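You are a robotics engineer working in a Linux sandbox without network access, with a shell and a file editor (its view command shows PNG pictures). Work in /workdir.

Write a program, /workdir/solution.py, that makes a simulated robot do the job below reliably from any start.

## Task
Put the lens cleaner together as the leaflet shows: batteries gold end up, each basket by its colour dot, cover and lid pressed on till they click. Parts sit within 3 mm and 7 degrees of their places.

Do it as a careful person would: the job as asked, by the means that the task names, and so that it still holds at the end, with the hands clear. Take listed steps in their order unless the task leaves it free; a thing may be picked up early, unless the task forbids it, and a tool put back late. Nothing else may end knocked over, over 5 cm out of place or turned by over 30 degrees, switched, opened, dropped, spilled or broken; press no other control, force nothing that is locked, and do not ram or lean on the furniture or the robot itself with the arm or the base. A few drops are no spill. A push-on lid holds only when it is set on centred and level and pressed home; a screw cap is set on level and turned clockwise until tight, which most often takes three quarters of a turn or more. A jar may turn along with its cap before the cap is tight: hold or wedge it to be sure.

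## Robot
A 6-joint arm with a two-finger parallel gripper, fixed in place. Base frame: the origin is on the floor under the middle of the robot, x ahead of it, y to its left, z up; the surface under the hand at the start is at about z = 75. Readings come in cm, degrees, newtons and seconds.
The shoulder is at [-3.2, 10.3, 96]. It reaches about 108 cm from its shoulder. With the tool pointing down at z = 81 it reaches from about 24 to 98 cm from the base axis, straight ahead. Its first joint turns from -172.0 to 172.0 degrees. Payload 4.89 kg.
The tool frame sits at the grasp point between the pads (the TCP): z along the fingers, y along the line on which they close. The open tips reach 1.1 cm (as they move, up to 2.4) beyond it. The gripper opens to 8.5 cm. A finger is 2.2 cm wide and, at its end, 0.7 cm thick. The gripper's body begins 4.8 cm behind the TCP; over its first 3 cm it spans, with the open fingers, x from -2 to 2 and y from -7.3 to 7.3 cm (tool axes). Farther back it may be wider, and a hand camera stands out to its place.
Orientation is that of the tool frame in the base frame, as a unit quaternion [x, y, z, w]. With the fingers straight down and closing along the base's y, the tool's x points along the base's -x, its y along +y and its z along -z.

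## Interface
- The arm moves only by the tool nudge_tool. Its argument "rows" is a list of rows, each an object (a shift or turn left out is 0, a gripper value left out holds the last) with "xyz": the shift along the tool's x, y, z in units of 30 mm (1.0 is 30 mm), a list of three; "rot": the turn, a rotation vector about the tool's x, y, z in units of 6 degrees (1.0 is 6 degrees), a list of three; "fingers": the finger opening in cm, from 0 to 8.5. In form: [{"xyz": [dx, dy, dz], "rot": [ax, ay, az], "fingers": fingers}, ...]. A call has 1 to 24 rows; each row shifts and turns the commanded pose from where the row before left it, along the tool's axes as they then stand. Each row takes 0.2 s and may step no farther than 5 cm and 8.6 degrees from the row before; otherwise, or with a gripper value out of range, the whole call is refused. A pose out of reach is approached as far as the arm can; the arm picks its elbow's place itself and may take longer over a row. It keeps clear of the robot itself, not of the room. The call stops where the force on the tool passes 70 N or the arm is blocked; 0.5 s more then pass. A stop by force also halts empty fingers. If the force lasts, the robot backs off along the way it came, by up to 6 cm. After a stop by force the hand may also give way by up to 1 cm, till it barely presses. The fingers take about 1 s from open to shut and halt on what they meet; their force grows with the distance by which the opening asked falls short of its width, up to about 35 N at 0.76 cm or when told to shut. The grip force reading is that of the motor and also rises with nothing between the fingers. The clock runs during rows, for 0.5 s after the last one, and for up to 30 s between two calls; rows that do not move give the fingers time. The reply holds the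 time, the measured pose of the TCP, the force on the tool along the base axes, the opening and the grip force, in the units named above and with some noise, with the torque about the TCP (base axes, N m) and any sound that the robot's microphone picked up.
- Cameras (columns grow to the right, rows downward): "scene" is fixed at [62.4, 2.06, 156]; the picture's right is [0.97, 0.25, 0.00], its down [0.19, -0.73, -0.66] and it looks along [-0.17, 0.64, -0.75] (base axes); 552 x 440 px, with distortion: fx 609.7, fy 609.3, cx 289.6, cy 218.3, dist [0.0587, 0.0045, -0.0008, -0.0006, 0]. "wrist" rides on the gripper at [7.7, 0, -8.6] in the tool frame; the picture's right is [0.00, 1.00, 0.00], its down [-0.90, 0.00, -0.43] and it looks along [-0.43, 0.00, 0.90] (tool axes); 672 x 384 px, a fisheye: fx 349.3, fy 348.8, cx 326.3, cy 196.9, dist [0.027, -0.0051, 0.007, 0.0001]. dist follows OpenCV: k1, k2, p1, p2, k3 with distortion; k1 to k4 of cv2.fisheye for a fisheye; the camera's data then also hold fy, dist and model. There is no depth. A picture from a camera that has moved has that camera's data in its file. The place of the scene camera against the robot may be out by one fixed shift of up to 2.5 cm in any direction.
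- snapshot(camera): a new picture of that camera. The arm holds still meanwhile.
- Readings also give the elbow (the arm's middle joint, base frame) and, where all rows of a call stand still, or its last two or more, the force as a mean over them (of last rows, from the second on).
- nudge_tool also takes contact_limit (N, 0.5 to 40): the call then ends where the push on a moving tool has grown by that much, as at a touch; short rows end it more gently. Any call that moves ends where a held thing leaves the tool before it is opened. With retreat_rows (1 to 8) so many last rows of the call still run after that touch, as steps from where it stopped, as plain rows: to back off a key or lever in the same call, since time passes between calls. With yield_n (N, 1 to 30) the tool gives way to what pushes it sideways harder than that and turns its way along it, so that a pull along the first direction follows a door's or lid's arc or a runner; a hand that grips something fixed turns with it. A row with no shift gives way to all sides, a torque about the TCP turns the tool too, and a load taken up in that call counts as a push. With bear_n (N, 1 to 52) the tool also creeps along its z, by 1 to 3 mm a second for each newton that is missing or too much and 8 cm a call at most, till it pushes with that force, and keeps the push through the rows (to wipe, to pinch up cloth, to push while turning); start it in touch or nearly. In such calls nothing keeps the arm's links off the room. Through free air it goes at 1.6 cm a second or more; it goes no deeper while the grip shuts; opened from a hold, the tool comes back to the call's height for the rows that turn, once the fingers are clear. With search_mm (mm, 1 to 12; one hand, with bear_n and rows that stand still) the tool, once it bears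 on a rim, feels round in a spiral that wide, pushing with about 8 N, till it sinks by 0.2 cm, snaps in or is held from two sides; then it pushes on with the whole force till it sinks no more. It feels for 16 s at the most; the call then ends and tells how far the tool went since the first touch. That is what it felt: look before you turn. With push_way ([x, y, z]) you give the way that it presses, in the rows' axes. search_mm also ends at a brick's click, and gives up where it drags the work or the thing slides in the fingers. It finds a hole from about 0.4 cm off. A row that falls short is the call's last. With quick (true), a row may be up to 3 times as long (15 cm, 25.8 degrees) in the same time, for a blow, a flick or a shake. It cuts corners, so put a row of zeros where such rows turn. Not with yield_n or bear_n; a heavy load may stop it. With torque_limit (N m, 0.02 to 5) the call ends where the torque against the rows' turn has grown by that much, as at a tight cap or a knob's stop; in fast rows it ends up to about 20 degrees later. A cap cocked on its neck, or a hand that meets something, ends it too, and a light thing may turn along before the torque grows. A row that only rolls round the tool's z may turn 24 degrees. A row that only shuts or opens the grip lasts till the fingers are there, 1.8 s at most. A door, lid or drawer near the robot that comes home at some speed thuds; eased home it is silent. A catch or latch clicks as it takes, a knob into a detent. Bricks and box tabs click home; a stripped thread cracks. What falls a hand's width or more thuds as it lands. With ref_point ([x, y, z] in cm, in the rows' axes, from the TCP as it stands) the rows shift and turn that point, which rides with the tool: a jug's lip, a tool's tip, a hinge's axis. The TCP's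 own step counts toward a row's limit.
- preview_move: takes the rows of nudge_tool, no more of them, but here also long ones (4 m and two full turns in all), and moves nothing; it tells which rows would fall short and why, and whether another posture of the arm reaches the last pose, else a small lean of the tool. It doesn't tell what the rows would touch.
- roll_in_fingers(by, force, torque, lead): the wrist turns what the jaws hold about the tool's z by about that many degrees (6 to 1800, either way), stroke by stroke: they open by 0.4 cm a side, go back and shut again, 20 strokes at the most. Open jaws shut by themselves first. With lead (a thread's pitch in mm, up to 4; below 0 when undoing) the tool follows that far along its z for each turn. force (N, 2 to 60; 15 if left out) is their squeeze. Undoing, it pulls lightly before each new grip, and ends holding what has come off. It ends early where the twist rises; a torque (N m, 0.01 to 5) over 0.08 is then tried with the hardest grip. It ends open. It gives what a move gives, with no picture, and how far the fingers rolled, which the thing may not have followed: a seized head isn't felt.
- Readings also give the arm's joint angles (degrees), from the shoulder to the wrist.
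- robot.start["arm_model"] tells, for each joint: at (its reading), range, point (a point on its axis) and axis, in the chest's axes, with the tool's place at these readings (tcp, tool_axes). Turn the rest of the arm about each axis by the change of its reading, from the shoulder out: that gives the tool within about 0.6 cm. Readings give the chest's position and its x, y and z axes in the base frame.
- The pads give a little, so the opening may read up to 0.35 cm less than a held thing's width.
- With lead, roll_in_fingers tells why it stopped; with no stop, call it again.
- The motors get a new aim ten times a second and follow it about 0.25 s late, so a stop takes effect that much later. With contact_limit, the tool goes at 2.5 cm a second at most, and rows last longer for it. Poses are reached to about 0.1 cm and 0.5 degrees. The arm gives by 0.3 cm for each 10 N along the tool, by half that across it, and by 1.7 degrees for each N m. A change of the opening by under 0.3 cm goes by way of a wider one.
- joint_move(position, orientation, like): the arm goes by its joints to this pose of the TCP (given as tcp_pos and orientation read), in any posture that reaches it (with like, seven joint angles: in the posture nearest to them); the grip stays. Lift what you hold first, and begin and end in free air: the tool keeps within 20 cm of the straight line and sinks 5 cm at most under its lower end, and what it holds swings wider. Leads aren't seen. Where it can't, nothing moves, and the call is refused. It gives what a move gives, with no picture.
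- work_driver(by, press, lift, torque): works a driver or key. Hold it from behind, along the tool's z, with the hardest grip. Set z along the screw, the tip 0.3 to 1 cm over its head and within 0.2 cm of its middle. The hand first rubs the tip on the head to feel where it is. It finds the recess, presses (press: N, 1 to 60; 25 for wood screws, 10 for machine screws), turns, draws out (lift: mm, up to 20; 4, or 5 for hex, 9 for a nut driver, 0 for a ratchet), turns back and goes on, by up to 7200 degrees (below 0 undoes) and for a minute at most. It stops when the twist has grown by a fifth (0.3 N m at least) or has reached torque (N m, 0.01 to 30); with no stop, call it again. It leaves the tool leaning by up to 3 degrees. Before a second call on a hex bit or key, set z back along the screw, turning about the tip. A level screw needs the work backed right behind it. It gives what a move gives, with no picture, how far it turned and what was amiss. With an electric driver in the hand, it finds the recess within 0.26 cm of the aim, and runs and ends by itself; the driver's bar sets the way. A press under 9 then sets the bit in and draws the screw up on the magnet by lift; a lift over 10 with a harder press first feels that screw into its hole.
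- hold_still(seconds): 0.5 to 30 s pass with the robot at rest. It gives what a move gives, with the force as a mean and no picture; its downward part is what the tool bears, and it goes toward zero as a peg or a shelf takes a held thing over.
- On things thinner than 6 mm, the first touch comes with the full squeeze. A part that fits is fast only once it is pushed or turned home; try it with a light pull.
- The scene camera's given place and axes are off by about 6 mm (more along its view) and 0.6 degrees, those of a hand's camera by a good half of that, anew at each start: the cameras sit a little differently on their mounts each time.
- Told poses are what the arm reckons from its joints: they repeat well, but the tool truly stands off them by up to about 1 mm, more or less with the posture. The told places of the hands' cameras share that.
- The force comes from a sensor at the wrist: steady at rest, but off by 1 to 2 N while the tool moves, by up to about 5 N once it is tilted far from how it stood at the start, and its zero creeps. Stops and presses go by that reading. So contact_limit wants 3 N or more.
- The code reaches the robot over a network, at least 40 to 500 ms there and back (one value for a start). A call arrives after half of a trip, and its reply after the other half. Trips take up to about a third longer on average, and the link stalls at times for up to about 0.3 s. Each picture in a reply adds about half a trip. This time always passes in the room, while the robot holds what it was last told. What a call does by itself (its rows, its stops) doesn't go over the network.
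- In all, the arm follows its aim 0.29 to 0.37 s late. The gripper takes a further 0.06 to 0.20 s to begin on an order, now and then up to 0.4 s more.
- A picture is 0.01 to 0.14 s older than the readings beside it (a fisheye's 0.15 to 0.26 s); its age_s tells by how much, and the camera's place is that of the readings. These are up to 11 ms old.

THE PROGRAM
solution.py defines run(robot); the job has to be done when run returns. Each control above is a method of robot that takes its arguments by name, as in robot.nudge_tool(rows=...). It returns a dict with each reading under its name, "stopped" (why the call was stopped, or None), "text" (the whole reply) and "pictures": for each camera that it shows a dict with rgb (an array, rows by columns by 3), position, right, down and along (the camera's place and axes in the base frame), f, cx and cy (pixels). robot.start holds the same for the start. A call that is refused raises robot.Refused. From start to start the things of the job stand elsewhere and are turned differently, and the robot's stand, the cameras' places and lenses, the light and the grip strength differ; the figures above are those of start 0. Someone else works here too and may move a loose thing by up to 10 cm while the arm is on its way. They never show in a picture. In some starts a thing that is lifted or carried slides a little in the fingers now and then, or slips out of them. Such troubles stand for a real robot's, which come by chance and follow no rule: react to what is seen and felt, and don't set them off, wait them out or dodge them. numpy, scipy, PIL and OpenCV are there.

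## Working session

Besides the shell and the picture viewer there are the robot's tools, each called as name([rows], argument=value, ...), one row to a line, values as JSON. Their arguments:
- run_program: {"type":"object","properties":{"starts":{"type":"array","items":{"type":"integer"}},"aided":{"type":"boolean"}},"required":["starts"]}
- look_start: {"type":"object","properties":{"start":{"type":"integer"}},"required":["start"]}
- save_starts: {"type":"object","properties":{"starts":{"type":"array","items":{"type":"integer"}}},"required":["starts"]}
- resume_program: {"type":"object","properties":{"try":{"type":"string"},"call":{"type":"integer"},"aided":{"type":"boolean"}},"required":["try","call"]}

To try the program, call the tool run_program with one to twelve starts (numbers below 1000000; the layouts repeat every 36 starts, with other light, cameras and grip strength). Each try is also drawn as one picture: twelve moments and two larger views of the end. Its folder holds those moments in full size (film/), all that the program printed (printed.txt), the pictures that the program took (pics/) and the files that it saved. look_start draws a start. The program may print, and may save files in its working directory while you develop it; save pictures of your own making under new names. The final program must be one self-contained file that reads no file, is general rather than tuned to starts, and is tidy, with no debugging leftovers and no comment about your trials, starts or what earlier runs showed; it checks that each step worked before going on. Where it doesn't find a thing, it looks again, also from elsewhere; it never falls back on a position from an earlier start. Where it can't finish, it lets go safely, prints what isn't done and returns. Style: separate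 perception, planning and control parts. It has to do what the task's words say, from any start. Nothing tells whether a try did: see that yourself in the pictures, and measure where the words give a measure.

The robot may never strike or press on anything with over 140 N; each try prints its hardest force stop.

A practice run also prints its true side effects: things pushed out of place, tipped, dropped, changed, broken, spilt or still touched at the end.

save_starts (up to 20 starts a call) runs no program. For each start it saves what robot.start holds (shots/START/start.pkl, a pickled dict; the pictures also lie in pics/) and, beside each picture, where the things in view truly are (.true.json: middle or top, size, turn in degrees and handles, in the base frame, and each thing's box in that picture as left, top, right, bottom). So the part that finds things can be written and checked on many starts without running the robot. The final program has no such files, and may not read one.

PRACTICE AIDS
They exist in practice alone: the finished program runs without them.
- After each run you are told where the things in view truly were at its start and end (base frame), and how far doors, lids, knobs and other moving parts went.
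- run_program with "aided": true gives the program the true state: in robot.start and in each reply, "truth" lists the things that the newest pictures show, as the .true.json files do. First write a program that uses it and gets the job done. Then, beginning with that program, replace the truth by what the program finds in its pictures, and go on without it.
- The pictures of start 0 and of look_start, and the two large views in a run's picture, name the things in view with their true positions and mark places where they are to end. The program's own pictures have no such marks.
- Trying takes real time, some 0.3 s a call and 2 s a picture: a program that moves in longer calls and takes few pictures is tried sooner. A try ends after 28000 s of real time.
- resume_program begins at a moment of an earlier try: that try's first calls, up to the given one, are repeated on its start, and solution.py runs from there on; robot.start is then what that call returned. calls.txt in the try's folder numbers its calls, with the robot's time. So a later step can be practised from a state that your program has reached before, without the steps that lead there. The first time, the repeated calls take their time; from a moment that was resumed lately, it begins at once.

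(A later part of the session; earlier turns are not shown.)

```bash
cd /workdir; ls; ls src dev runs; wc -l src/*.py
```

```text
dev
pics
runs
shots
solution.py
src
start0
dev:
a.png
b.png
basic.py
f1.pkl
f10.pkl
f13.pkl
f14.pkl
f20.pkl
f23.pkl
f29.pkl
f33.pkl
f35.pkl
f4.pkl
f6.pkl
f7.pkl
lib.py
m0.png
m1.png
m2.png
meas.py
mm.py
mont.py
s1.png
s10.png
s13.png
s14.png
s20.png
s23.png
s29.png
s33.png
s35.png
s4.png
s6.png
s7.png
t1.py
t2.py
t3.py
t4.py
t5.py
t6.py
tab.py
tab.txt

runs:
002_start1
004_start0
005_start0
006_start1
006_start10
006_start13
006_start14
006_start20
006_start23
006_start29
006_start33
006_start35
006_start4
006_start6
006_start7

src:
00_geometry.py
10_shapes.py
20_views.py
21_fit.py
22_find.py
  131 src/00_geometry.py
  150 src/10_shapes.py
  139 src/20_views.py
  218 src/21_fit.py
  142 src/22_find.py
  780 total
```

```bash
cd /workdir; cat src/00_geometry.py src/10_shapes.py
```

```text
"""Puts the lens cleaner together: batteries, cover, tank, baskets, lid.

Lengths are in cm and angles in degrees; a pose is a 4 x 4 matrix.
The file has five parts: geometry, shapes, perception, planning and control.
"""
import itertools
from dataclasses import dataclass, field
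from functools import cached_property, lru_cache

import cv2
import numpy as np
from scipy import ndimage
from scipy.spatial.transform import Rotation

# =============================================================================
# Geometry
# =============================================================================

X, Y, Z = np.eye(3)


def pose(rotation=np.eye(3), position=(0, 0, 0)):
    result = np.eye(4)
    result[:3, :3], result[:3, 3] = rotation, position
    return result


def inverse(frame):
    return pose(frame[:3, :3].T, -frame[:3, :3].T @ frame[:3, 3])


def apply(frame, points):
    return np.asarray(points) @ frame[:3, :3].T + frame[:3, 3]


def shifted(frame, by):
    return pose(frame[:3, :3], frame[:3, 3] + by)


def turn(vector):
    """Rotation matrix of a rotation vector."""
    return Rotation.from_rotvec(vector, degrees=True).as_matrix()


def turn_vector(rotation):
    return Rotation.from_matrix(rotation).as_rotvec(degrees=True)


def stepped(frame, step):
    """The pose shifted by step[:3] and turned about its own origin by step[3:]."""
    return pose(turn(step[3:]) @ frame[:3, :3], frame[:3, 3] + step[:3])


def step_between(start, end):
    return np.r_[end[:3, 3] - start[:3, 3], turn_vector(end[:3, :3] @ start[:3, :3].T)]


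def norm(vectors):
    return np.sqrt(np.square(vectors).sum(axis=-1))


def unit(vectors):
    return vectors / (norm(vectors)[..., None] + 1e-12)


def angle(first, second):
    return np.degrees(np.arccos(np.clip(unit(first) @ unit(second), -1, 1)))


def turn_onto(source, target):
    """The smallest rotation that takes one direction onto another."""
    return turn(unit(np.cross(source, target)) * angle(source, target))


def heading(vector):
    return np.degrees(np.arctan2(vector[1], vector[0]))


def wrapped(degrees):
    return (degrees + 180) % 360 - 180


@dataclass(frozen=True)
class Prism:
    """An upright prism over a rounded rectangle; a cylinder where radius = half_x = half_y."""
    half_x: float
    half_y: float
    radius: float
    bottom: float
    top: float
    x: float = 0.0
    y: float = 0.0

    @cached_property
    def middle(self):
        return np.array([self.x, self.y, (self.bottom + self.top) / 2])

    @cached_property
    def half(self):
        return np.array([self.half_x, self.half_y, (self.top - self.bottom) / 2])

    def ring(self, height, spacing):
        """Points round the prism at one height, and their outward normals."""
        def spread(length):
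            count = max(1, round(length / spacing)) if length > 1e-6 else 0
            return (np.arange(count) + 0.5) / max(count, 1)

        corners = np.array([[1, 1, 0], [-1, 1, 0], [-1, -1, 0], [1, -1, 0]]) * (self.half - self.radius)
        core, bearings = [], []
        for quarter, (corner, following) in enumerate(zip(corners, np.roll(corners, -1, axis=0))):
            for share in spread(self.radius * np.pi / 2):
                core.append(corner)
                bearings.append((quarter + share) * np.pi / 2)
            for share in spread(norm(following - corner)):
                core.append(corner + share * (following - corner))
                bearings.append((quarter + 1) * np.pi / 2)
        normals = np.outer(np.cos(bearings), X) + np.outer(np.sin(bearings), Y)
        return np.array(core) + self.radius * normals + [self.x, self.y, height], normals

    def distance(self, points):
        """Signed distance of points from the surface."""
        out = np.abs(points - self.middle) - self.half
        a, b, up = out[..., 0] + self.radius, out[..., 1] + self.radius, out[..., 2]
        side = np.hypot(a.clip(0), b.clip(0)) + np.maximum(a, b).clip(max=0) - self.radius
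        return np.hypot(side.clip(0), up.clip(0)) + np.maximum(side, up).clip(max=0)


def cylinder(radius, bottom, top, x=0.0, y=0.0):
    return Prism(radius, radius, radius, bottom, top, x, y)


# =============================================================================
# Shapes of the kit and of the hand
# =============================================================================

TABLE_Z = 75.0


@dataclass(eq=False)
class Shape:
    """A rigid thing, with its z axis up as it stands in the finished cleaner."""
    name: str
    colour: str
    solids: list
    hollows: list = field(default_factory=list)   # (prism, +1 if open upward or -1 if downward)
    dots: list = field(default_factory=list)      # (prism, colour), painted on the top
    band: tuple = None                            # (height where it begins, colour), round the side
    spacing: float = 0.3

    @property
    def body(self):
        return self.solids[0]

    @property
    def is_round(self):
        return self.body.half_x == self.body.half_y == self.body.radius

    @cached_property
    def edges(self):
        """Samples of the sharp edges: place, the normals of both faces, side height, hollow."""
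        rings = []

        def add(prism, height, cap, outer=False, hollow=-1):
            points, normals = prism.ring(height, min(self.spacing, prism.half_x * 0.6))
            first = np.tile(cap * Z, (len(points), 1)) if cap else normals
            rings.append(np.column_stack([
                points, np.cross(Z, normals), first, normals if outer else first,
                np.tile([outer * 2 * prism.half[2], hollow, prism in self.solids[1:]], (len(points), 1))]))

        for solid in self.solids:
            add(solid, solid.top, 1, outer=True)
            add(solid, solid.bottom, -1, outer=True)
        for index, (hollow, way) in enumerate(self.hollows):
            floor, mouth = (hollow.bottom, hollow.top)[::way]
            add(hollow, mouth, way)
            add(hollow, floor, way, hollow=index)
        for dot, _ in self.dots:
            add(dot, dot.top, 1)
        if self.band:
            add(self.body, self.band[0], 0)
        return np.vstack(rings)

    @cached_property
    def contours(self):
        return [solid.ring(0.0, 0.1)[0] for solid in self.solids]

    @cached_property
    def paint(self):
        """Samples of the surface: places, normals and the colour that each should show."""
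        body = self.body
        heights = body.middle[2] + body.half[2] * np.array([-0.75, -0.4, 0.0, 0.55, 0.75])
        patches = [body.ring(height, 2.5 * self.spacing) for height in heights]
        for (height, way), scale in itertools.product([(body.top, 1), (body.bottom, -1)], [0.85, 0.65, 0.3]):
            points = body.ring(height, 2.5 * self.spacing / scale)[0] * [scale, scale, 1]
            if not self.band:
                patches.append((points, np.tile(way * Z, (len(points), 1))))
        points, normals = map(np.vstack, zip(*patches))
        colours = np.full(len(points), self.colour, dtype=object)
        if self.band:
            colours[points[:, 2] > self.band[0]] = self.band[1]
        return points, normals, colours

    @cached_property
    def hull(self):
        """Points all over the outside of the body, for keeping it clear of other things."""
        heights = np.linspace(self.body.bottom, self.body.top, 4)
        return np.vstack([self.body.ring(height, 0.7)[0] for height in heights])


DECK_Z, POCKET_X, HOLDER_X, HOLE_Y, WELL_X = 2.8, -2.12, 3.77, 0.95, 1.5

HOUSING = Shape(
    "housing", "white",
    [Prism(6.1, 3.5, 0.72, 0.22, DECK_Z), Prism(1.1, 2.05, 0.3, DECK_Z, 4.0, HOLDER_X)],
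    hollows=[(Prism(3.25, 1.85, 0.0, 2.0, DECK_Z, POCKET_X), 1)]
    + [(cylinder(0.78, 0.6, 4.0, HOLDER_X, y), 1) for y in (-HOLE_Y, HOLE_Y)],
    dots=[(cylinder(0.4, DECK_Z, DECK_Z, POCKET_X - WELL_X, -2.7), "red"),
          (cylinder(0.4, DECK_Z, DECK_Z, POCKET_X + WELL_X, -2.7), "blue")],
    spacing=0.45)
BATTERY = Shape("battery", "green", [cylinder(0.7, -2.5, 2.38)], band=(0.95, "gold"), spacing=0.22)
COVER = Shape("battery cover", "slate", [Prism(1.4, 2.35, 0.42, -1.575, 1.575)],
              hollows=[(Prism(1.17, 2.12, 0.2, -1.575, 1.375), -1)])
TANK = Shape("rinsing tank", "mint", [Prism(3.2, 1.8, 0.4, -1.2, 1.2)],
             hollows=[(cylinder(1.32, -0.9, 1.2, x), 1) for x in (-WELL_X, WELL_X)])
LID = Shape("tank lid", "teal", [Prism(3.45, 2.05, 0.42, -0.825, 0.825)],
            hollows=[(Prism(3.25, 1.85, 0.2, -0.825, 0.625), -1)])
BASKETS = {colour: Shape(colour + " basket", colour, [cylinder(1.24, -1.4, 1.4)],
                         hollows=[(cylinder(1.05, -1.2, 1.4), 1)], spacing=0.25)
           for colour in ("red", "blue")}
SLOTS_Z = -0.7   # a basket's wall is slotted at this height and plain at the opposite one
BOARDS = [Shape("wide board", "wood", [Prism(7.0, 9.5, 0.0, -0.4, 0.4)], spacing=0.9),
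          Shape("ringed board", "wood", [Prism(6.0, 9.5, 0.0, -0.4, 0.4)]
                + [cylinder(1.15, 0.4, 1.4, x, -4.5) for x in (-2.7, 2.7)], spacing=0.9)]
PARTS = [BATTERY, BATTERY, COVER, TANK, BASKETS["red"], BASKETS["blue"], LID]

FULL_OPENING = 8.5


def tip_reach(opening):
    """How far the finger tips stand beyond the TCP; the linkage swings them out as they close."""
    return np.sqrt(5.75 ** 2 - (3.7 - (FULL_OPENING - opening) / 2) ** 2) - 3.3


def finger_boxes(opening):
    """Pads, finger backs and linkages in the tool frame."""
    tip, inner = tip_reach(opening), opening / 2
    spans = [(1.1, inner, inner + 0.72, tip - 3.75, tip),
             (0.9, inner + 0.7, inner + 1.5, tip - 4.5, tip - 1.0),
             (1.45, inner + 0.1, inner + 3.4, tip - 5.6, tip - 3.75),
             (2.0, inner + 0.1, min(inner + 5.4, 7.3), -7.8, tip - 5.6)]
    return [Prism(half_x, (far - near) / 2, 0.0, back, front, 0.0, side * (near + far) / 2)
            for half_x, near, far, back, front in spans for side in (-1, 1)]


def finger_strips(opening):
    """Edge samples (places, tangents) of the light strip on each finger, in the tool frame."""
    along, across = np.linspace(-3.45, -0.6, 12), np.linspace(0.27, 0.55, 5)
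    samples = [(y, z, Z) for y in (0.16, 0.67) for z in along] + [(y, -3.695, Y) for y in across]
    samples += [(y, -0.3, Y) for y in across[::2]]
    points = [(1.1, side * (opening / 2 + y), tip_reach(opening) + z) for side in (-1, 1) for y, z, _ in samples]
    return np.array(points), np.array([tangent for _, _, tangent in samples] * 2)


@dataclass(eq=False)
class Thing:
    shape: Shape
    pose: np.ndarray

    @property
    def position(self):
        return self.pose[:3, 3]

    @property
    def lowest(self):
        return apply(self.pose, self.shape.hull)[:, 2].min()

    def distance(self, points):
        local = apply(inverse(self.pose), points)
        return np.min([solid.distance(local) for solid in self.shape.solids], axis=0)
```

```bash
cd /workdir; cat src/20_views.py src/21_fit.py src/22_find.py
```

```text
# =============================================================================
# Perception: pictures
# =============================================================================

# Ranges of hue, of saturation, and of brightness over the picture's median brightness.
SURE_COLOURS = {
    "red": ((345, 375), (0.5, 1.0), (0.25, 9)),
    "blue": ((208, 245), (0.48, 1.0), (0.25, 9)),
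    "green": ((90, 165), (0.4, 1.0), (0.2, 9)),
    "mint": ((140, 202), (0.2, 0.57), (0.4, 9)),
    "teal": ((155, 205), (0.52, 1.0), (0.3, 9)),
    "slate": ((200, 260), (0.12, 0.52), (0.3, 1.7)),
    "white": ((195, 270), (0.03, 0.36), (1.3, 9)),
    "wood": ((10, 70), (0.04, 0.42), (0.95, 2.3)),
    "table": ((12, 75), (0.33, 1.0), (0.0, 9)),
}
POSSIBLE_COLOURS = {
    "red": ((335, 380), (0.35, 1.0), (0.1, 9)),
    "blue": ((205, 255), (0.38, 1.0), (0.1, 9)),
    "green": ((80, 175), (0.28, 1.0), (0.1, 9)),
    "gold": ((28, 65), (0.3, 1.0), (0.4, 9)),
    "mint": ((100, 207), (0.1, 0.7), (0.2, 9)),
    "teal": ((130, 210), (0.25, 1.0), (0.1, 9)),
    "slate": ((75, 370), (0.0, 0.58), (0.1, 2.2)),
    "white": ((0, 360), (0.0, 0.38), (0.55, 9)),
    "wood": ((0, 360), (0.0, 0.45), (0.7, 9)),
}


class Mount:
    """How the hand camera truly sits against its told place."""

    def __init__(self):
        self.correction = np.eye(4)


class View:
    """One picture with its camera, and for the hand camera the state of the hand."""

    def __init__(self, picture, mount=None, tool=None, opening=None):
        self.rgb = np.asarray(picture["rgb"], np.float32) / 255
        axes = np.column_stack([picture["right"], picture["down"], picture["along"]])
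        self.told = pose(Rotation.from_matrix(axes).as_matrix(), picture["position"])
        self.focal = np.array([picture["f"], picture.get("fy", picture["f"])])
        self.centre = np.array([picture["cx"], picture["cy"]])
        self.distortion = np.asarray(picture.get("dist", np.zeros(5)), float)
        self.fisheye = picture.get("model") == "fisheye"
        self.mount, self.tool, self.opening = mount or Mount(), tool, opening
        self.masks = {}

    @property
    def camera(self):
        return self.told @ self.mount.correction

    @property
    def eye(self):
        return self.camera[:3, 3]

    def project(self, points):
        local = apply(inverse(self.camera), points)
        k = self.distortion
        if self.fisheye:
            off_axis = np.hypot(local[..., 0], local[..., 1]) + 1e-9
            theta = np.arctan2(off_axis, local[..., 2])
            t = theta * theta
            scale = theta * (1 + t * (k[0] + t * (k[1] + t * (k[2] + t * k[3])))) / off_axis
        else:
            depth = local[..., 2].clip(1e-3)
            t = (local[..., 0] ** 2 + local[..., 1] ** 2) / depth ** 2
            scale = (1 + t * (k[0] + t * k[1])) / depth
        return local[..., :2] * scale[..., None] * self.focal + self.centre

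    def inside(self, pixels, border=2):
        height, width = self.rgb.shape[:2]
        u, v = pixels[..., 0], pixels[..., 1]
        return (u >= border) & (v >= border) & (u < width - 1 - border) & (v < height - 1 - border)

    @cached_property
    def light(self):
        """Values about proportional to the light, in which blur leaves an edge where it is."""
        return cv2.GaussianBlur(self.rgb ** 1.8, (0, 0), 0.6)

    @cached_property
    def hsv(self):
        hue, saturation, value = cv2.split(cv2.cvtColor(cv2.GaussianBlur(self.rgb, (0, 0), 0.8), cv2.COLOR_RGB2HSV))
        return hue, saturation, value / max(np.median(value), 0.05)

    def mask(self, ranges):
        if ranges not in self.masks:
            (first, last), (palest, richest), (darkest, brightest) = ranges
            hue, saturation, value = self.hsv
            self.masks[ranges] = (((hue - first) % 360 <= last - first) & (saturation >= palest)
                                  & (saturation <= richest) & (value >= darkest) & (value <= brightest))
        return self.masks[ranges]

    @cached_property
    def hand(self):
        """The boxes of the hand, as (pose, prism)."""
        return [] if self.tool is None else [(self.tool, box) for box in finger_boxes(self.opening)]

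    def silhouette(self, boxes, margin):
        """The pixels that these (pose, prism) cover, each grown by a margin."""
        covered = np.zeros(self.rgb.shape[:2], np.uint8)
        lattice = np.array(list(itertools.product(np.linspace(-1, 1, 5), repeat=3)))
        for frame, box in boxes:
            pixels = self.project(apply(frame, box.middle + lattice * (box.half + margin)))
            cv2.fillConvexPoly(covered, cv2.convexHull(pixels.round().astype(np.int32)), 1)
        return covered > 0

    def hidden(self, points, boxes, margin=0.1):
        """Which points lie behind one of these (pose, prism)."""
        if not boxes:
            return np.zeros(len(points), bool)
        axes = np.array([frame[:3, :3] for frame, _ in boxes])
        middles = np.array([apply(frame, box.middle) for frame, box in boxes])
        halves = np.array([box.half + margin for _, box in boxes])[:, None]
        origins = (self.eye - middles)[:, None] @ axes
        rays = (points - self.eye) @ axes + 1e-9
        near, far = (-halves - origins) / rays, (halves - origins) / rays
        enter, leave = np.minimum(near, far).max(axis=2), np.maximum(near, far).min(axis=2)
        return ((enter < leave) & (enter < 1) & (leave > 0)).any(axis=0)


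def lookup(image, pixels):
    """Values of an image at the nearest pixels."""
    columns = np.rint(pixels[..., 0]).astype(int).clip(0, image.shape[1] - 1)
    rows = np.rint(pixels[..., 1]).astype(int).clip(0, image.shape[0] - 1)
    return image[rows, columns]


def interpolate(image, pixels):
    """Values of an image at a two-dimensional array of places between pixels."""
    return cv2.remap(image, pixels.astype(np.float32), None, cv2.INTER_CUBIC, borderMode=cv2.BORDER_REPLICATE)


def boxes_of(things):
    return [(thing.pose, solid) for thing in things for solid in thing.shape.solids]


# =============================================================================
# Perception: fitting shapes to the edges in pictures
# =============================================================================

COARSE, NEAR, FINE = (12, 7, 4, 2.5), (7, 4, 2.5), (3, 2.5)   # search lengths in pixels, pass by pass
EDGE_NOISE = 0.8                                               # pixels


@dataclass
class Matches:
    """For each sample of a model's edges, the picture's edges that lie near it."""
    points: np.ndarray
    gains: np.ndarray       # pixels across the edge for each cm that the point moves
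    offsets: np.ndarray     # pixels from the sample to each candidate edge
    strengths: np.ndarray   # 0 to 1 for each candidate edge

    def jacobian(self, origin):
        return np.hstack([self.gains, np.radians(np.cross(self.points - origin, self.gains))])

    @property
    def hits(self):
        return (self.strengths * np.exp(-0.5 * np.square(self.offsets / 0.9))).max(axis=1)

    @staticmethod
    def joined(several):
        return Matches(*(np.vstack([getattr(one, name) for one in several])
                         for name in ("points", "gains", "offsets", "strengths")))


def visible_edges(view, thing, screens):
    """Places and tangents of the edge samples that a view should show, and which form the outline."""
    shape = thing.shape
    eye = apply(inverse(thing.pose), view.eye)
    points, tangents, cap, side = (shape.edges[:, column:column + 3] for column in (0, 3, 6, 9))
    side_height, hollow_index, raised = shape.edges[:, 12:].T
    sight = unit(eye - points)
    cap_facing, side_facing = (cap * sight).sum(axis=1), (side * sight).sum(axis=1)
    pixels_per_cm = view.focal[0] / norm(eye)
    outline = (side_height > 0) & (cap_facing * side_facing < 0)
    crease = (np.minimum(side_facing * side_height, cap_facing * 2 * shape.body.half[:2].min()) * pixels_per_cm > 3)
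    shown = np.where(side_height > 0, outline | crease, cap_facing > 0.35)
    for index, (hollow, _) in enumerate(shape.hollows):
        floor = hollow_index == index
        at_mouth = points[floor] + sight[floor] * (2 * hollow.half[2] / np.abs(sight[floor, 2:]).clip(1e-3))
        at_mouth[:, 2] = hollow.middle[2]
        shown[floor] &= hollow.distance(at_mouth) < -min(3 / pixels_per_cm, 0.9 * hollow.half[2])
    groups = [(points[shown], tangents[shown], (outline & (raised == 0))[shown])]
    for solid, contour in zip(shape.solids, shape.contours):
        toward, rays = (solid.middle - eye)[:2], (contour - eye)[:, :2]
        if solid.distance(np.r_[eye[:2], solid.middle[2]]) > 0.5:
            bearings = np.arctan2(rays @ [-toward[1], toward[0]], rays @ toward)
            count = max(1, round(2 * solid.half[2] / shape.spacing * norm(toward) / norm(eye)))
            heights = solid.bottom + 2 * solid.half[2] * (np.arange(count) + 0.5) / count
            groups += [(contour[extreme] + np.outer(heights, Z), np.tile(Z, (count, 1)),
                        np.full(count, solid is shape.body)) for extreme in (bearings.argmin(), bearings.argmax())]
    local, tangents, outline = map(np.concatenate, zip(*groups))
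    points = apply(thing.pose, local)
    clear = view.inside(view.project(points), 4) & ~view.hidden(points, view.hand + screens)
    for solid in shape.solids[1:]:
        clear &= (solid.distance(local) < 0.05) | ~view.hidden(points, [(thing.pose, solid)])
    return points[clear], tangents[clear] @ thing.pose[:3, :3].T, outline[clear]


def match_edges(view, points, tangents, reach, favour=None):
    """Looks across each sample for the picture's four best edges within reach."""
    if not len(points):
        return Matches(*(np.zeros((0, columns)) for columns in (3, 3, 4, 4)))
    probes = view.project(points + 0.01 * np.vstack([np.zeros(3), np.eye(3)])[:, None])
    pixels, derivative = probes[0], (probes[1:] - probes[0]) / 0.01
    along = unit(np.einsum("kni,nk->ni", derivative, tangents))
    across = along[:, ::-1] * [1, -1]
    steps = np.arange(-reach - 1.5, reach + 1.6, 0.5)
    lines = pixels[:, None] + steps[:, None] * across[:, None]
    profile = sum(interpolate(view.light, lines + side * along[:, None]) for side in (-0.7, 0.7)) / 2
    slope = norm(profile[:, 4:] + profile[:, 3:-1] - profile[:, 1:-3] - profile[:, :-4]) / 3
    before, here, after = slope[:, :-2], slope[:, 1:-1], slope[:, 2:]
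    contrast = here / (profile[:, 3:-3].mean(axis=2) + 0.01) ** 0.7
    strengths = ((here >= before) & (here > after)) * contrast ** 2 / (contrast ** 2 + 0.04 ** 2)
    offsets = steps[3:-3] + (0.25 * (before - after) / (before - 2 * here + after).clip(max=-1e-9)).clip(-0.3, 0.3)
    if favour:
        strengths = strengths * favour(lines[:, 3:-3], across)
    best = np.argsort(-strengths, axis=1)[:, :4]
    return Matches(points, np.einsum("kni,ni->nk", derivative, across),
                   np.take_along_axis(offsets, best, 1), np.take_along_axis(strengths, best, 1))


def match_thing(view, thing, screens, reach):
    """Matches a thing's edges; a wide search favours outlines with its colour on the inner side only."""
    points, tangents, outline = visible_edges(view, thing, screens)

    def favour(lines, across):
        own = view.mask(POSSIBLE_COLOURS[thing.shape.colour])
        away = lines[:, lines.shape[1] // 2] - view.project(apply(thing.pose, thing.shape.body.middle))
        outward = 2.5 * (across * np.sign((away * across).sum(axis=1, keepdims=True)))[:, None]
        border = lookup(own, lines - outward) & ~lookup(own, lines + outward)
        return np.where(outline[:, None], np.where(border, 1.0, 0.3), 0.5)

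    return match_edges(view, points, tangents, reach, favour if reach > 3.5 else None)


def solve_matches(matches, jacobian, reach, slack, drift):
    """The step that lays the samples on edges, held to a prior that lies at -drift with spread slack."""
    step = np.zeros(jacobian.shape[1])
    stiffness = np.diag(np.asarray(slack, float) ** -2) if np.ndim(slack) == 1 else np.linalg.inv(slack @ slack.T)
    for spread in np.geomspace(max(0.6 * reach, 1.0), max(0.2 * reach, 0.6), 6):
        misses = matches.offsets - (jacobian @ step)[:, None]
        shares = matches.strengths ** 2 * np.exp(-0.5 * np.square(misses / spread))
        shares /= shares.sum(axis=1, keepdims=True) + 0.12
        trust = 1 / max(spread, EDGE_NOISE) ** 2
        normal = trust * (jacobian.T * shares.sum(axis=1)) @ jacobian + stiffness
        step += np.linalg.solve(normal, trust * jacobian.T @ (shares * misses).sum(axis=1) - stiffness @ (drift + step))
    return step


def fit(views, thing, screens, slack, passes=COARSE, prior=None):
    """The thing moved so that its edges lie on those of the pictures."""
    prior = thing.pose if prior is None else prior
    for reach in passes:
        matches = Matches.joined([match_thing(view, thing, screens, reach) for view in views])
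        step = solve_matches(matches, matches.jacobian(thing.position), reach, slack, step_between(prior, thing.pose))
        thing = Thing(thing.shape, stepped(thing.pose, step))
    return thing


@dataclass
class Evidence:
    """How well pictures bear out a thing at a pose."""
    edges: float     # share of its edge samples that lie on an edge
    colour: float    # share of its surface that has the right colour
    samples: int

    @property
    def score(self):
        return self.edges * min(1.0, self.colour + 0.15) * self.samples / (self.samples + 4)

    @property
    def weight(self):
        """Grows with each edge found and falls with each one missed: compares poses with unlike edges."""
        return (self.edges - 0.33 - 0.5 * (1 - self.colour)) * self.samples

    @property
    def convincing(self):
        return self.score > 0.42


def evidence(views, thing, screens):
    hits = np.concatenate([match_thing(view, thing, screens, 2).hits for view in views])
    local, normals, colours = thing.shape.paint
    points, normals = apply(thing.pose, local), normals @ thing.pose[:3, :3].T
    seen, right = np.zeros((2, len(points)))
    for view in views:
        pixels = view.project(points)
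        facing = (normals * unit(view.eye - points)).sum(axis=1)
        weights = facing * (facing > 0.25) * view.inside(pixels) * ~view.hidden(points, view.hand + screens)
        seen += weights
        for colour in set(colours):
            right += weights * (colours == colour) * lookup(view.mask(POSSIBLE_COLOURS[colour]), pixels)
    return Evidence(hits.sum() / max(len(hits), 1), right.sum() / max(seen.sum(), 1e-6), len(hits))


def slot_contrast(views, basket, screens):
    """Above zero where a basket's slots are at the end that its pose puts them."""
    ripple = {SLOTS_Z: [], -SLOTS_Z: []}
    for view, height in itertools.product(views, ripple):
        local, normals = basket.shape.body.ring(height, 0.07)
        points = apply(basket.pose, local)
        pixels = view.project(points)
        shown = (normals @ basket.pose[:3, :3].T * unit(view.eye - points)).sum(axis=1) > 0.45
        shown &= view.inside(pixels) & ~view.hidden(points, view.hand + screens, 0.3)
        shade = np.log(interpolate(view.rgb, pixels[None])[0].max(axis=1).clip(0) + 0.05)
        ripple[height] += list(np.abs(shade - ndimage.uniform_filter1d(shade, 7, mode="wrap"))[shown])
    if min(map(len, ripple.values())) < 12:
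        return 0.0
    return float(np.log((np.mean(ripple[SLOTS_Z]) + 1e-3) / (np.mean(ripple[-SLOTS_Z]) + 1e-3)))


def seek_fingers(mount, views):
    """Shifts the mount to where the fingers' light strips are found in pictures with one opening."""
    view = views[0]
    shade = np.log(np.mean([one.rgb.mean(axis=2) for one in views], axis=0) + 0.05)
    points, tangents = finger_strips(view.opening)
    middles = np.repeat(points.reshape(2, -1, 3).mean(axis=1), len(points) // 2, axis=0)
    inward = 0.07 * unit((middles - points) * (1 - tangents))
    shift = np.zeros(3)
    for count, step, blur in ((12, 0.09, 2.0), (5, 0.03, 0.8)):
        grid = np.arange(-count, count + 1) * step
        shifts = shift + np.array(list(itertools.product(grid, grid, 2 * grid)))
        image = cv2.GaussianBlur(shade, (0, 0), blur)
        moved = (shifts - mount.correction[:3, 3]) @ view.told[:3, :3].T
        light, dark = (lookup(image, view.project(apply(view.tool, points + side * inward) - moved[:, None]))
                       for side in (1, -1))
        shift = shifts[(light - dark).clip(-0.3, 0.3).sum(axis=1).argmax()]
    mount.correction[:3, 3] = shift


def calibrate(mount, views, things):
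    """Corrects the mount so that the fingers, and things seen from several places, fit every picture."""
    for reach in FINE + FINE:
        several, blocks = [], []
        for view in views:
            points, tangents = finger_strips(view.opening)
            found = [match_edges(view, apply(view.tool, points), tangents @ view.tool[:3, :3].T, reach)]
            found += [match_thing(view, thing, boxes_of(set(things) - {thing}), reach) for thing in things]
            for index, matches in enumerate(found):
                block = np.zeros((len(matches.points), 6 * len(found)))
                block[:, :6] = -matches.jacobian(view.eye) @ np.kron(np.eye(2), view.told[:3, :3])
                if index:
                    block[:, 6 * index:6 * index + 6] = matches.jacobian(things[index - 1].position)
                several.append(matches)
                blocks.append(block)
        slack = np.r_[[1.0] * 3, [0.5 if things else 0.1] * 3, np.tile([1, 1, 1, 5, 5, 5], len(things))]
        drift = np.r_[step_between(np.eye(4), mount.correction), np.zeros(6 * len(things))]
        steps = solve_matches(Matches.joined(several), np.vstack(blocks), reach, slack, drift).reshape(-1, 6)
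        mount.correction = stepped(mount.correction, steps[0])
        for thing, step in zip(things, steps[1:]):
            thing.pose = stepped(thing.pose, step)


# =============================================================================
# Perception: finding things
# =============================================================================

LOOSE = (2.0, 2.0, 0.7, 15, 15, 30)       # how far a first guess may be off: x, y, z and three turns
LEVEL = (2.0, 2.0, 0.3, 0.3, 0.3, 30)     # the same for what stands flat on the table


def work_centre(view):
    """A rough middle of the coloured parts in the fixed camera's picture, or None."""
    places = []
    for colour in ("red", "blue", "green", "mint", "teal"):
        count, labels, stats, middles = cv2.connectedComponentsWithStats(view.mask(SURE_COLOURS[colour]).astype(np.uint8))
        for label in range(1, count):
            ray = view.camera[:3, :3] @ np.r_[(middles[label] - view.centre) / view.focal, 1]
            depth = (TABLE_Z + 2 - view.eye[2]) / min(ray[2], -1e-3)
            place, area = view.eye + depth * ray, stats[label, cv2.CC_STAT_AREA] * (depth / view.focal[0]) ** 2
            if (8 if colour in ("mint", "teal") else 1.2) < area < 60 and norm(place[:2]) < 110:
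                gap = ndimage.distance_transform_edt(labels != label)
                printed = np.median(view.hsv[2][(gap > 3) & (gap < 11)]) > 1.45
                if not printed:
                    places.append(place[:2])
    return np.median(places, axis=0) if len(places) >= 2 else None


class Votes:
    """A lattice over the table that tells where all pictures agree on a colour."""
    STEP = 0.5

    def __init__(self, views, centre, radius):
        across = np.arange(-radius, radius, self.STEP)
        self.points = np.stack(np.meshgrid(centre[0] + across, centre[1] + across,
                                           TABLE_Z + np.arange(0.7, 6.0, 0.7), indexing="ij"), axis=-1)
        self.views, self.pixels, self.shown = views, [], []
        for view in views:
            pixels = view.project(self.points)
            self.shown.append(view.inside(pixels) & ~lookup(view.silhouette(view.hand, 0.15), pixels))
            self.pixels.append(lookup(np.arange(view.hsv[0].size, dtype=np.int32).reshape(view.hsv[0].shape), pixels))
        self.witnesses = np.sum(self.shown, axis=0)

    def clouds(self, shape, known, most):
        """Clusters of lattice points with the shape's colour that no known thing explains, best first."""
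        agreeing = sum(shown & view.mask(SURE_COLOURS[shape.colour]).ravel()[pixels]
                       for view, pixels, shown in zip(self.views, self.pixels, self.shown))
        filled = (agreeing >= 2) & (agreeing >= 0.66 * self.witnesses)
        if shape in BOARDS:
            filled[:, :, 1:] = False
        for thing in known:
            if thing.shape not in BOARDS or shape in BOARDS:
                filled[filled] = thing.distance(self.points[filled]) > (1.2 if thing.shape.colour == shape.colour else 0.3)
        weights = filled * np.square(agreeing / (self.witnesses + 0.5))
        size, ground = norm(shape.body.half), self.points[:, :, 0, :2]
        blur = 0.45 * size / self.STEP
        for _ in range(most):
            mass = weights.sum(axis=2).clip(max=2.5)
            density = ndimage.gaussian_filter(mass, blur) - ndimage.gaussian_filter(mass, 2 * blur)
            near = norm(ground - ground[np.unravel_index(density.argmax(), density.shape)]) < size + 0.5
            cloud = self.points[near][weights[near] > 0]
            if len(cloud) < 5:
                return
            weights[near] = 0
            yield cloud


def guesses(shape, cloud):
    """Resting poses of a shape that could account for a cloud of its colour."""
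    middle = cloud.mean(axis=0)
    lengthwise = heading(np.linalg.eigh(np.cov(cloud[:, :2].T))[1][:, 1])
    if shape is HOUSING:
        return [pose(turn(Z * (lengthwise + by)), [*middle[:2], TABLE_Z]) for by in (0, 180, 25, 205, -25, 155)]
    if shape in BOARDS:
        return [pose(turn(Z * (lengthwise + by)), [*middle[:2], TABLE_Z + 0.4]) for by in (90, 270, 75, 285)]
    if shape.is_round:
        bearings = (0, 180) if shape.band else (0, 45, 90, 135)
        rotations = [np.eye(3)] + [turn(Z * (lengthwise + by)) @ turn(Y * 90) for by in bearings]
    else:
        rotations = []
        for face in (np.eye(3), turn(X * 90), turn(Y * 90)):
            extent = np.abs(face) @ shape.body.half
            rotations += [turn(Z * (lengthwise + 90 * (extent[1] > extent[0]) + by)) @ face for by in (0, -35, 35)]
    poses = []
    for rotation in rotations:
        resting = TABLE_Z + 0.4 + np.abs(rotation[2]) @ shape.body.half
        centre = middle + (0.7 * rotation[:, 2] if shape.band else 0)
        heights = [resting] + [resting + DECK_Z - 0.4] * bool(cloud[:, 2].min() > TABLE_Z + 2.4)
        poses += [pose(rotation, [*centre[:2], height]) for height in heights]
    return poses


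def right_way_round(views, thing, screens):
    """The thing, or the same thing turned end for end, whichever the pictures favour."""
    flipped = Thing(thing.shape, thing.pose @ pose(turn(X * 180)))
    if thing.shape in BASKETS.values():
        lead = slot_contrast(views, thing, screens) + 0.3 * thing.pose[2, 2]
        lead += (evidence(views, thing, screens).weight - evidence(views, flipped, screens).weight) / 30
    else:
        flipped = fit(views, flipped, screens, LOOSE, FINE)
        lead = evidence(views, thing, screens).weight - evidence(views, flipped, screens).weight + 5 * thing.pose[2, 2]
    return thing if lead >= 0 else flipped


def rests(thing):
    """Whether a pose is one in which a thing could lie on the table, a board or the housing."""
    face_down = np.abs(thing.pose[2, :3]).max() > np.cos(np.radians(38))
    return -0.6 < thing.lowest - TABLE_Z < 6.5 and (thing.shape.is_round or face_down)


def identify(views, shape, cloud, known):
    """The best fit of a shape to a cloud of its colour, as (evidence, thing); None if there is none."""
    middle = cloud.mean(axis=0)
    views = [view for view in views if view.inside(view.project(middle), 0 if shape in BOARDS else 8)]
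    views = sorted(views, key=lambda view: norm(view.eye - middle) + 50 * view.hidden(middle[None], view.hand)[0])[:4]
    if len(views) < 2:
        return None
    screens = boxes_of([thing for thing in known if thing.shape not in BOARDS and norm(thing.position - middle) < 18])
    slack = LOOSE if shape in PARTS else LEVEL

    def score(thing):
        return evidence(views, thing, screens).score * rests(thing)

    rough = sorted((fit(views, Thing(shape, guess), screens, slack, COARSE[:3]) for guess in guesses(shape, cloud)), key=score)
    fine = [fit(views, thing, screens, slack, NEAR) for thing in rough[-2:]]
    best = max((right_way_round(views, thing, screens) if shape in PARTS else thing for thing in fine), key=score)
    return (evidence(views, best, screens), best) if rests(best) else None


def find(votes, shapes, known):
    """The things of these shapes that the pictures show beside the known ones."""
    found = []
    for shape in shapes:
        options = []
        for cloud in votes.clouds(shape, known + found, 5):
            option = identify(votes.views, shape, cloud, known + found)
            if option and option[0].convincing:
                options.append(option)
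                if option[0].score > 0.68:
                    break
        if options:
            found.append(max(options, key=lambda option: option[0].score)[1])
    return found
```

```bash
cd /workdir; cat solution.py; cat dev/lib.py dev/t6.py dev/mm.py dev/tab.py
```

```text
import numpy as np, pickle, cv2
from scipy.spatial.transform import Rotation as Rot
def down(yaw,tilt=0):
    return (Rot.from_euler('z',yaw,degrees=True)*Rot.from_euler('y',180-tilt,degrees=True)).as_matrix()
def rays(c,uv):
    K=np.array([[c['f'],0,c['cx']],[0,c['fy'],c['cy']],[0,0,1]])
    q=cv2.undistortPoints(np.array(uv,float).reshape(-1,1,2),K,c['dist']).reshape(-1,2)
    return np.c_[q,np.ones(len(q))]@np.array([c['right'],c['down'],c['along']])
def centre(c):
    h,sa,v=cv2.split(cv2.cvtColor(cv2.GaussianBlur(c['rgb'],(0,0),.8).astype(np.float32)/255,cv2.COLOR_RGB2HSV))
    M={'red':((h<14)|(h>345))&(sa>.6)&(v>.15),'blue':(h>208)&(h<240)&(sa>.6)&(v>.15),'teal':(h>150)&(h<200)&(sa>.3)&(v>.12),'green':(h>95)&(h<150)&(sa>.5)&(v>.08)}
    pts=[]
    for k,m in M.items():
        n,lab,st,ce=cv2.connectedComponentsWithStats(m.astype(np.uint8))
        for i in range(1,n):
            r=rays(c,ce[i])[0];t=(77-c['position'][2])/r[2];p=c['position']+t*r
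            area=st[i,4]*(t/c['f'])**2
            if not(1<area<60) or np.hypot(p[0],p[1])>110: continue
            b=(lab==i).astype(np.uint8);ring=(cv2.dilate(b,np.ones((21,21)))>0)&(cv2.dilate(b,np.ones((7,7)))==0)
            if np.median(v[ring])/np.median(v)<1.45: pts.append(p)
    return np.median(pts,0)
def run(robot):
    S={'last':robot.start};log=[]
    C=[np.array(robot.start['tcp_pos']),Rot.from_quat(robot.start['orientation']).as_matrix()]
    def go(p,R):
        p=np.array(p,float);p0,R0=C
        rv=Rot.from_matrix(R0.T@R).as_rotvec(degrees=True)
        n=int(max(1,np.ceil(np.linalg.norm(p-p0)/4.5),np.ceil(np.linalg.norm(rv)/8)))
        rows=[];Rc=R0
        for i in range(n):
            rows.append({'xyz':list(Rc.T@(p-p0)/n/3),'rot':list(rv/n/6)});Rc=Rc@Rot.from_rotvec(rv/n,degrees=True).as_matrix()
        S['last']=robot.nudge_tool(rows=rows+[{},{}]);C[:]=[p,R]
    def snap(tag):
        r=robot.snapshot(camera='wrist');r['tag']=tag;r['last']=S['last'];log.append(r)
    c=centre(robot.start['pictures']['scene'])
    d=c[:2]-[6,0];r=np.linalg.norm(d);a=np.degrees(np.arctan2(d[1],d[0]))
    go([*C[0][:2],106],C[1])
    for rr,lat in ((-20,-22),(-20,-3),(-20,16),(0,16),(0,-3),(0,-22)):
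        b=np.radians(a)+lat/r;q=min(r+rr,80)
        go([6+q*np.cos(b),q*np.sin(b),105 if rr==0 else 99],down(np.degrees(b)));snap('survey')
    pickle.dump(log,open('log.pkl','wb'))
import glob,pickle,time,sys
import numpy as np
np.set_printoptions(suppress=True,linewidth=200,precision=3)
for _f in sorted(glob.glob('/workdir/src/*.py')): exec(compile(open(_f).read(),_f,'exec'))
def draw(view,things,sc=2,screens=None):
    im=cv2.resize((view.rgb[...,::-1]*255).astype(np.uint8),None,fx=sc,fy=sc,interpolation=cv2.INTER_CUBIC)
    for t in things:
        p,_,o=visible_edges(view,t,boxes_of([u for u in things if u is not t and u.shape not in BOARDS]))
        for u,k in zip(view.project(p),o): cv2.circle(im,tuple(np.round((u+.5)*sc-.5).astype(int)),1,(0,255,255) if k else (255,0,255),-1)
    if view.tool is not None:
        for u in view.project(apply(view.tool,finger_strips(view.opening)[0])): cv2.circle(im,tuple(np.round((u+.5)*sc-.5).astype(int)),1,(0,255,0),-1)
        m=cv2.resize(view.silhouette(view.hand,0).astype(np.uint8),None,fx=sc,fy=sc)
        cv2.drawContours(im,cv2.findContours(m,cv2.RETR_LIST,cv2.CHAIN_APPROX_NONE)[0],-1,(255,128,0),1)
    return im
TN={'housing':'lens cleaner housing','battery':'green battery','red basket':'red lens basket','blue basket':'blue lens basket','wide board':'first lens cleaner parts board','ringed board':'second lens cleaner parts board'}
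def err(t,T):
    c=[u for u in T if u['name']==TN.get(t.shape.name,t.shape.name)]
    if not c: return None
    p=apply(t.pose,[0,0,{'housing':2,'ringed board':.5}.get(t.shape.name,0)])
    u=min(c,key=lambda u:norm(p-u['centre']))
    return p-u['centre'],angle(t.pose[:3,2],Z)-u['tilt'],0 if t.shape.is_round else wrapped((heading(t.pose[:3,0])-u['yaw'])*(1 if t.shape is HOUSING else 2))/(1 if t.shape is HOUSING else 2),u
from lib import *
NOM=pose(Rotation.from_euler('ZXY',[90.05,-25.5,.07],degrees=True).as_matrix(),[7.66,-.045,-8.59])
for f in sorted(glob.glob('runs/006*/log.pkl')):
    s=int(f.split('start')[1].split('/')[0])
    if len(sys.argv)>1 and str(s) not in sys.argv[1:]: continue
    L=pickle.load(open(f,'rb'));m=Mount();t0=time.time()
    T=sum([l['truth'] for l in L],[])
    V=[View(l['pictures']['wrist'],m,pose(Rotation.from_quat(l['last']['orientation']).as_matrix(),l['last']['tcp_pos']),l['last']['gripper_width']) for l in L]
    rel=np.array([step_between(NOM,inverse(v.tool)@v.told) for v in V])
    for v in V: v.tool=v.told@inverse(stepped(NOM,rel.mean(0)))
    c=work_centre(View(pickle.load(open(f'shots/{s}/start.pkl','rb'))['pictures']['scene']))
    seek_fingers(m,V);calibrate(m,V,[]);c0=step_between(np.eye(4),m.correction)
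    vo=Votes(V,c,50);t1=time.time()
    F=find(vo,[HOUSING],[]);calibrate(m,V,F);c1=step_between(np.eye(4),m.correction)
    F+=find(vo,[TANK,LID,*BASKETS.values(),BATTERY,BATTERY,COVER]+BOARDS,F);t2=time.time()
    calibrate(m,V,[t for t in F if t.shape not in BOARDS])
    print('==',s,c.round(),'cal',step_between(np.eye(4),m.correction).round(2),'t %.1f %.1f'%(t1-t0,t2-t1),len(F))
    o=[]
    for t in F:
        e=evidence(V,t,boxes_of([u for u in F if u is not t and u.shape not in BOARDS]));r=err(t,T)
        o.append('%s %.2f/%.2f'%(t.shape.colour[:3],e.edges,e.colour)+(' [%.2f z%.2f t%.0f y%.0f]'%(norm(r[0][:2]),r[0][2],r[1],r[2]) if r else ''))
    print('  ',' '.join(o))
    cv2.imwrite(f'dev/s{s}.png',draw(V[4],F))
    pickle.dump((m.correction,[(t.shape.name,t.pose) for t in F],c),open(f'dev/f{s}.pkl','wb'))
import sys,cv2,numpy as np
# mm.py out cols scale [crop x0,y0,x1,y1] files
out,cols,sc=sys.argv[1],int(sys.argv[2]),float(sys.argv[3]); fs=sys.argv[4:]
crop=None
if ',' in fs[0]: crop=list(map(int,fs[0].split(','))); fs=fs[1:]
ims=[]
for f in fs:
    im=cv2.imread(f)
    if crop: im=im[crop[1]:crop[3],crop[0]:crop[2]]
    im=cv2.resize(im,None,fx=sc,fy=sc,interpolation=cv2.INTER_CUBIC if sc>1 else cv2.INTER_AREA)
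    cv2.putText(im,f.split('/')[-1][:-4],(3,14),0,0.5,(0,255,255),1); ims.append(im)
h=max(i.shape[0] for i in ims);w=max(i.shape[1] for i in ims)
ims=[cv2.copyMakeBorder(i,0,h-i.shape[0],0,w-i.shape[1],0) for i in ims]
while len(ims)%cols: ims.append(ims[0]*0)
cv2.imwrite(out,np.vstack([np.hstack(ims[i:i+cols]) for i in range(0,len(ims),cols)]))
import json,pickle,numpy as np
short={'lens cleaner housing':'H','green battery':'bat','rinsing tank':'tank','red lens basket':'red','blue lens basket':'blue','battery cover':'cov','tank lid':'lid','first lens cleaner parts board':'B1','second lens cleaner parts board':'B2'}
other=set()
for s in range(36):
    d=pickle.load(open(f'shots/{s}/start.pkl','rb'))
    th=json.load(open(f'shots/{s}/pics/000_scene.true.json'))['things']
    p=d['pictures']['scene']
    o=[]
    for t in th:
        if t['name'] not in short: 
            if s<10: other.add(json.dumps(t))
            continue
        c=t['centre']
        o.append('%s(%.0f,%.0f,%.1f y%.0f%s r%.0f)'%(short[t['name']],c[0],c[1],t['foot_top_z'][0],t['yaw'],' T%d'%t['tilt'] if t['tilt'] else '',np.hypot(c[0]-6,c[1])))
    print(s,np.round(d['tcp_pos']),np.round(p['position']),p['f'],d['pictures']['wrist']['f'],d['chest position'][2],' '.join(o))
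for o in other: print(o)
```

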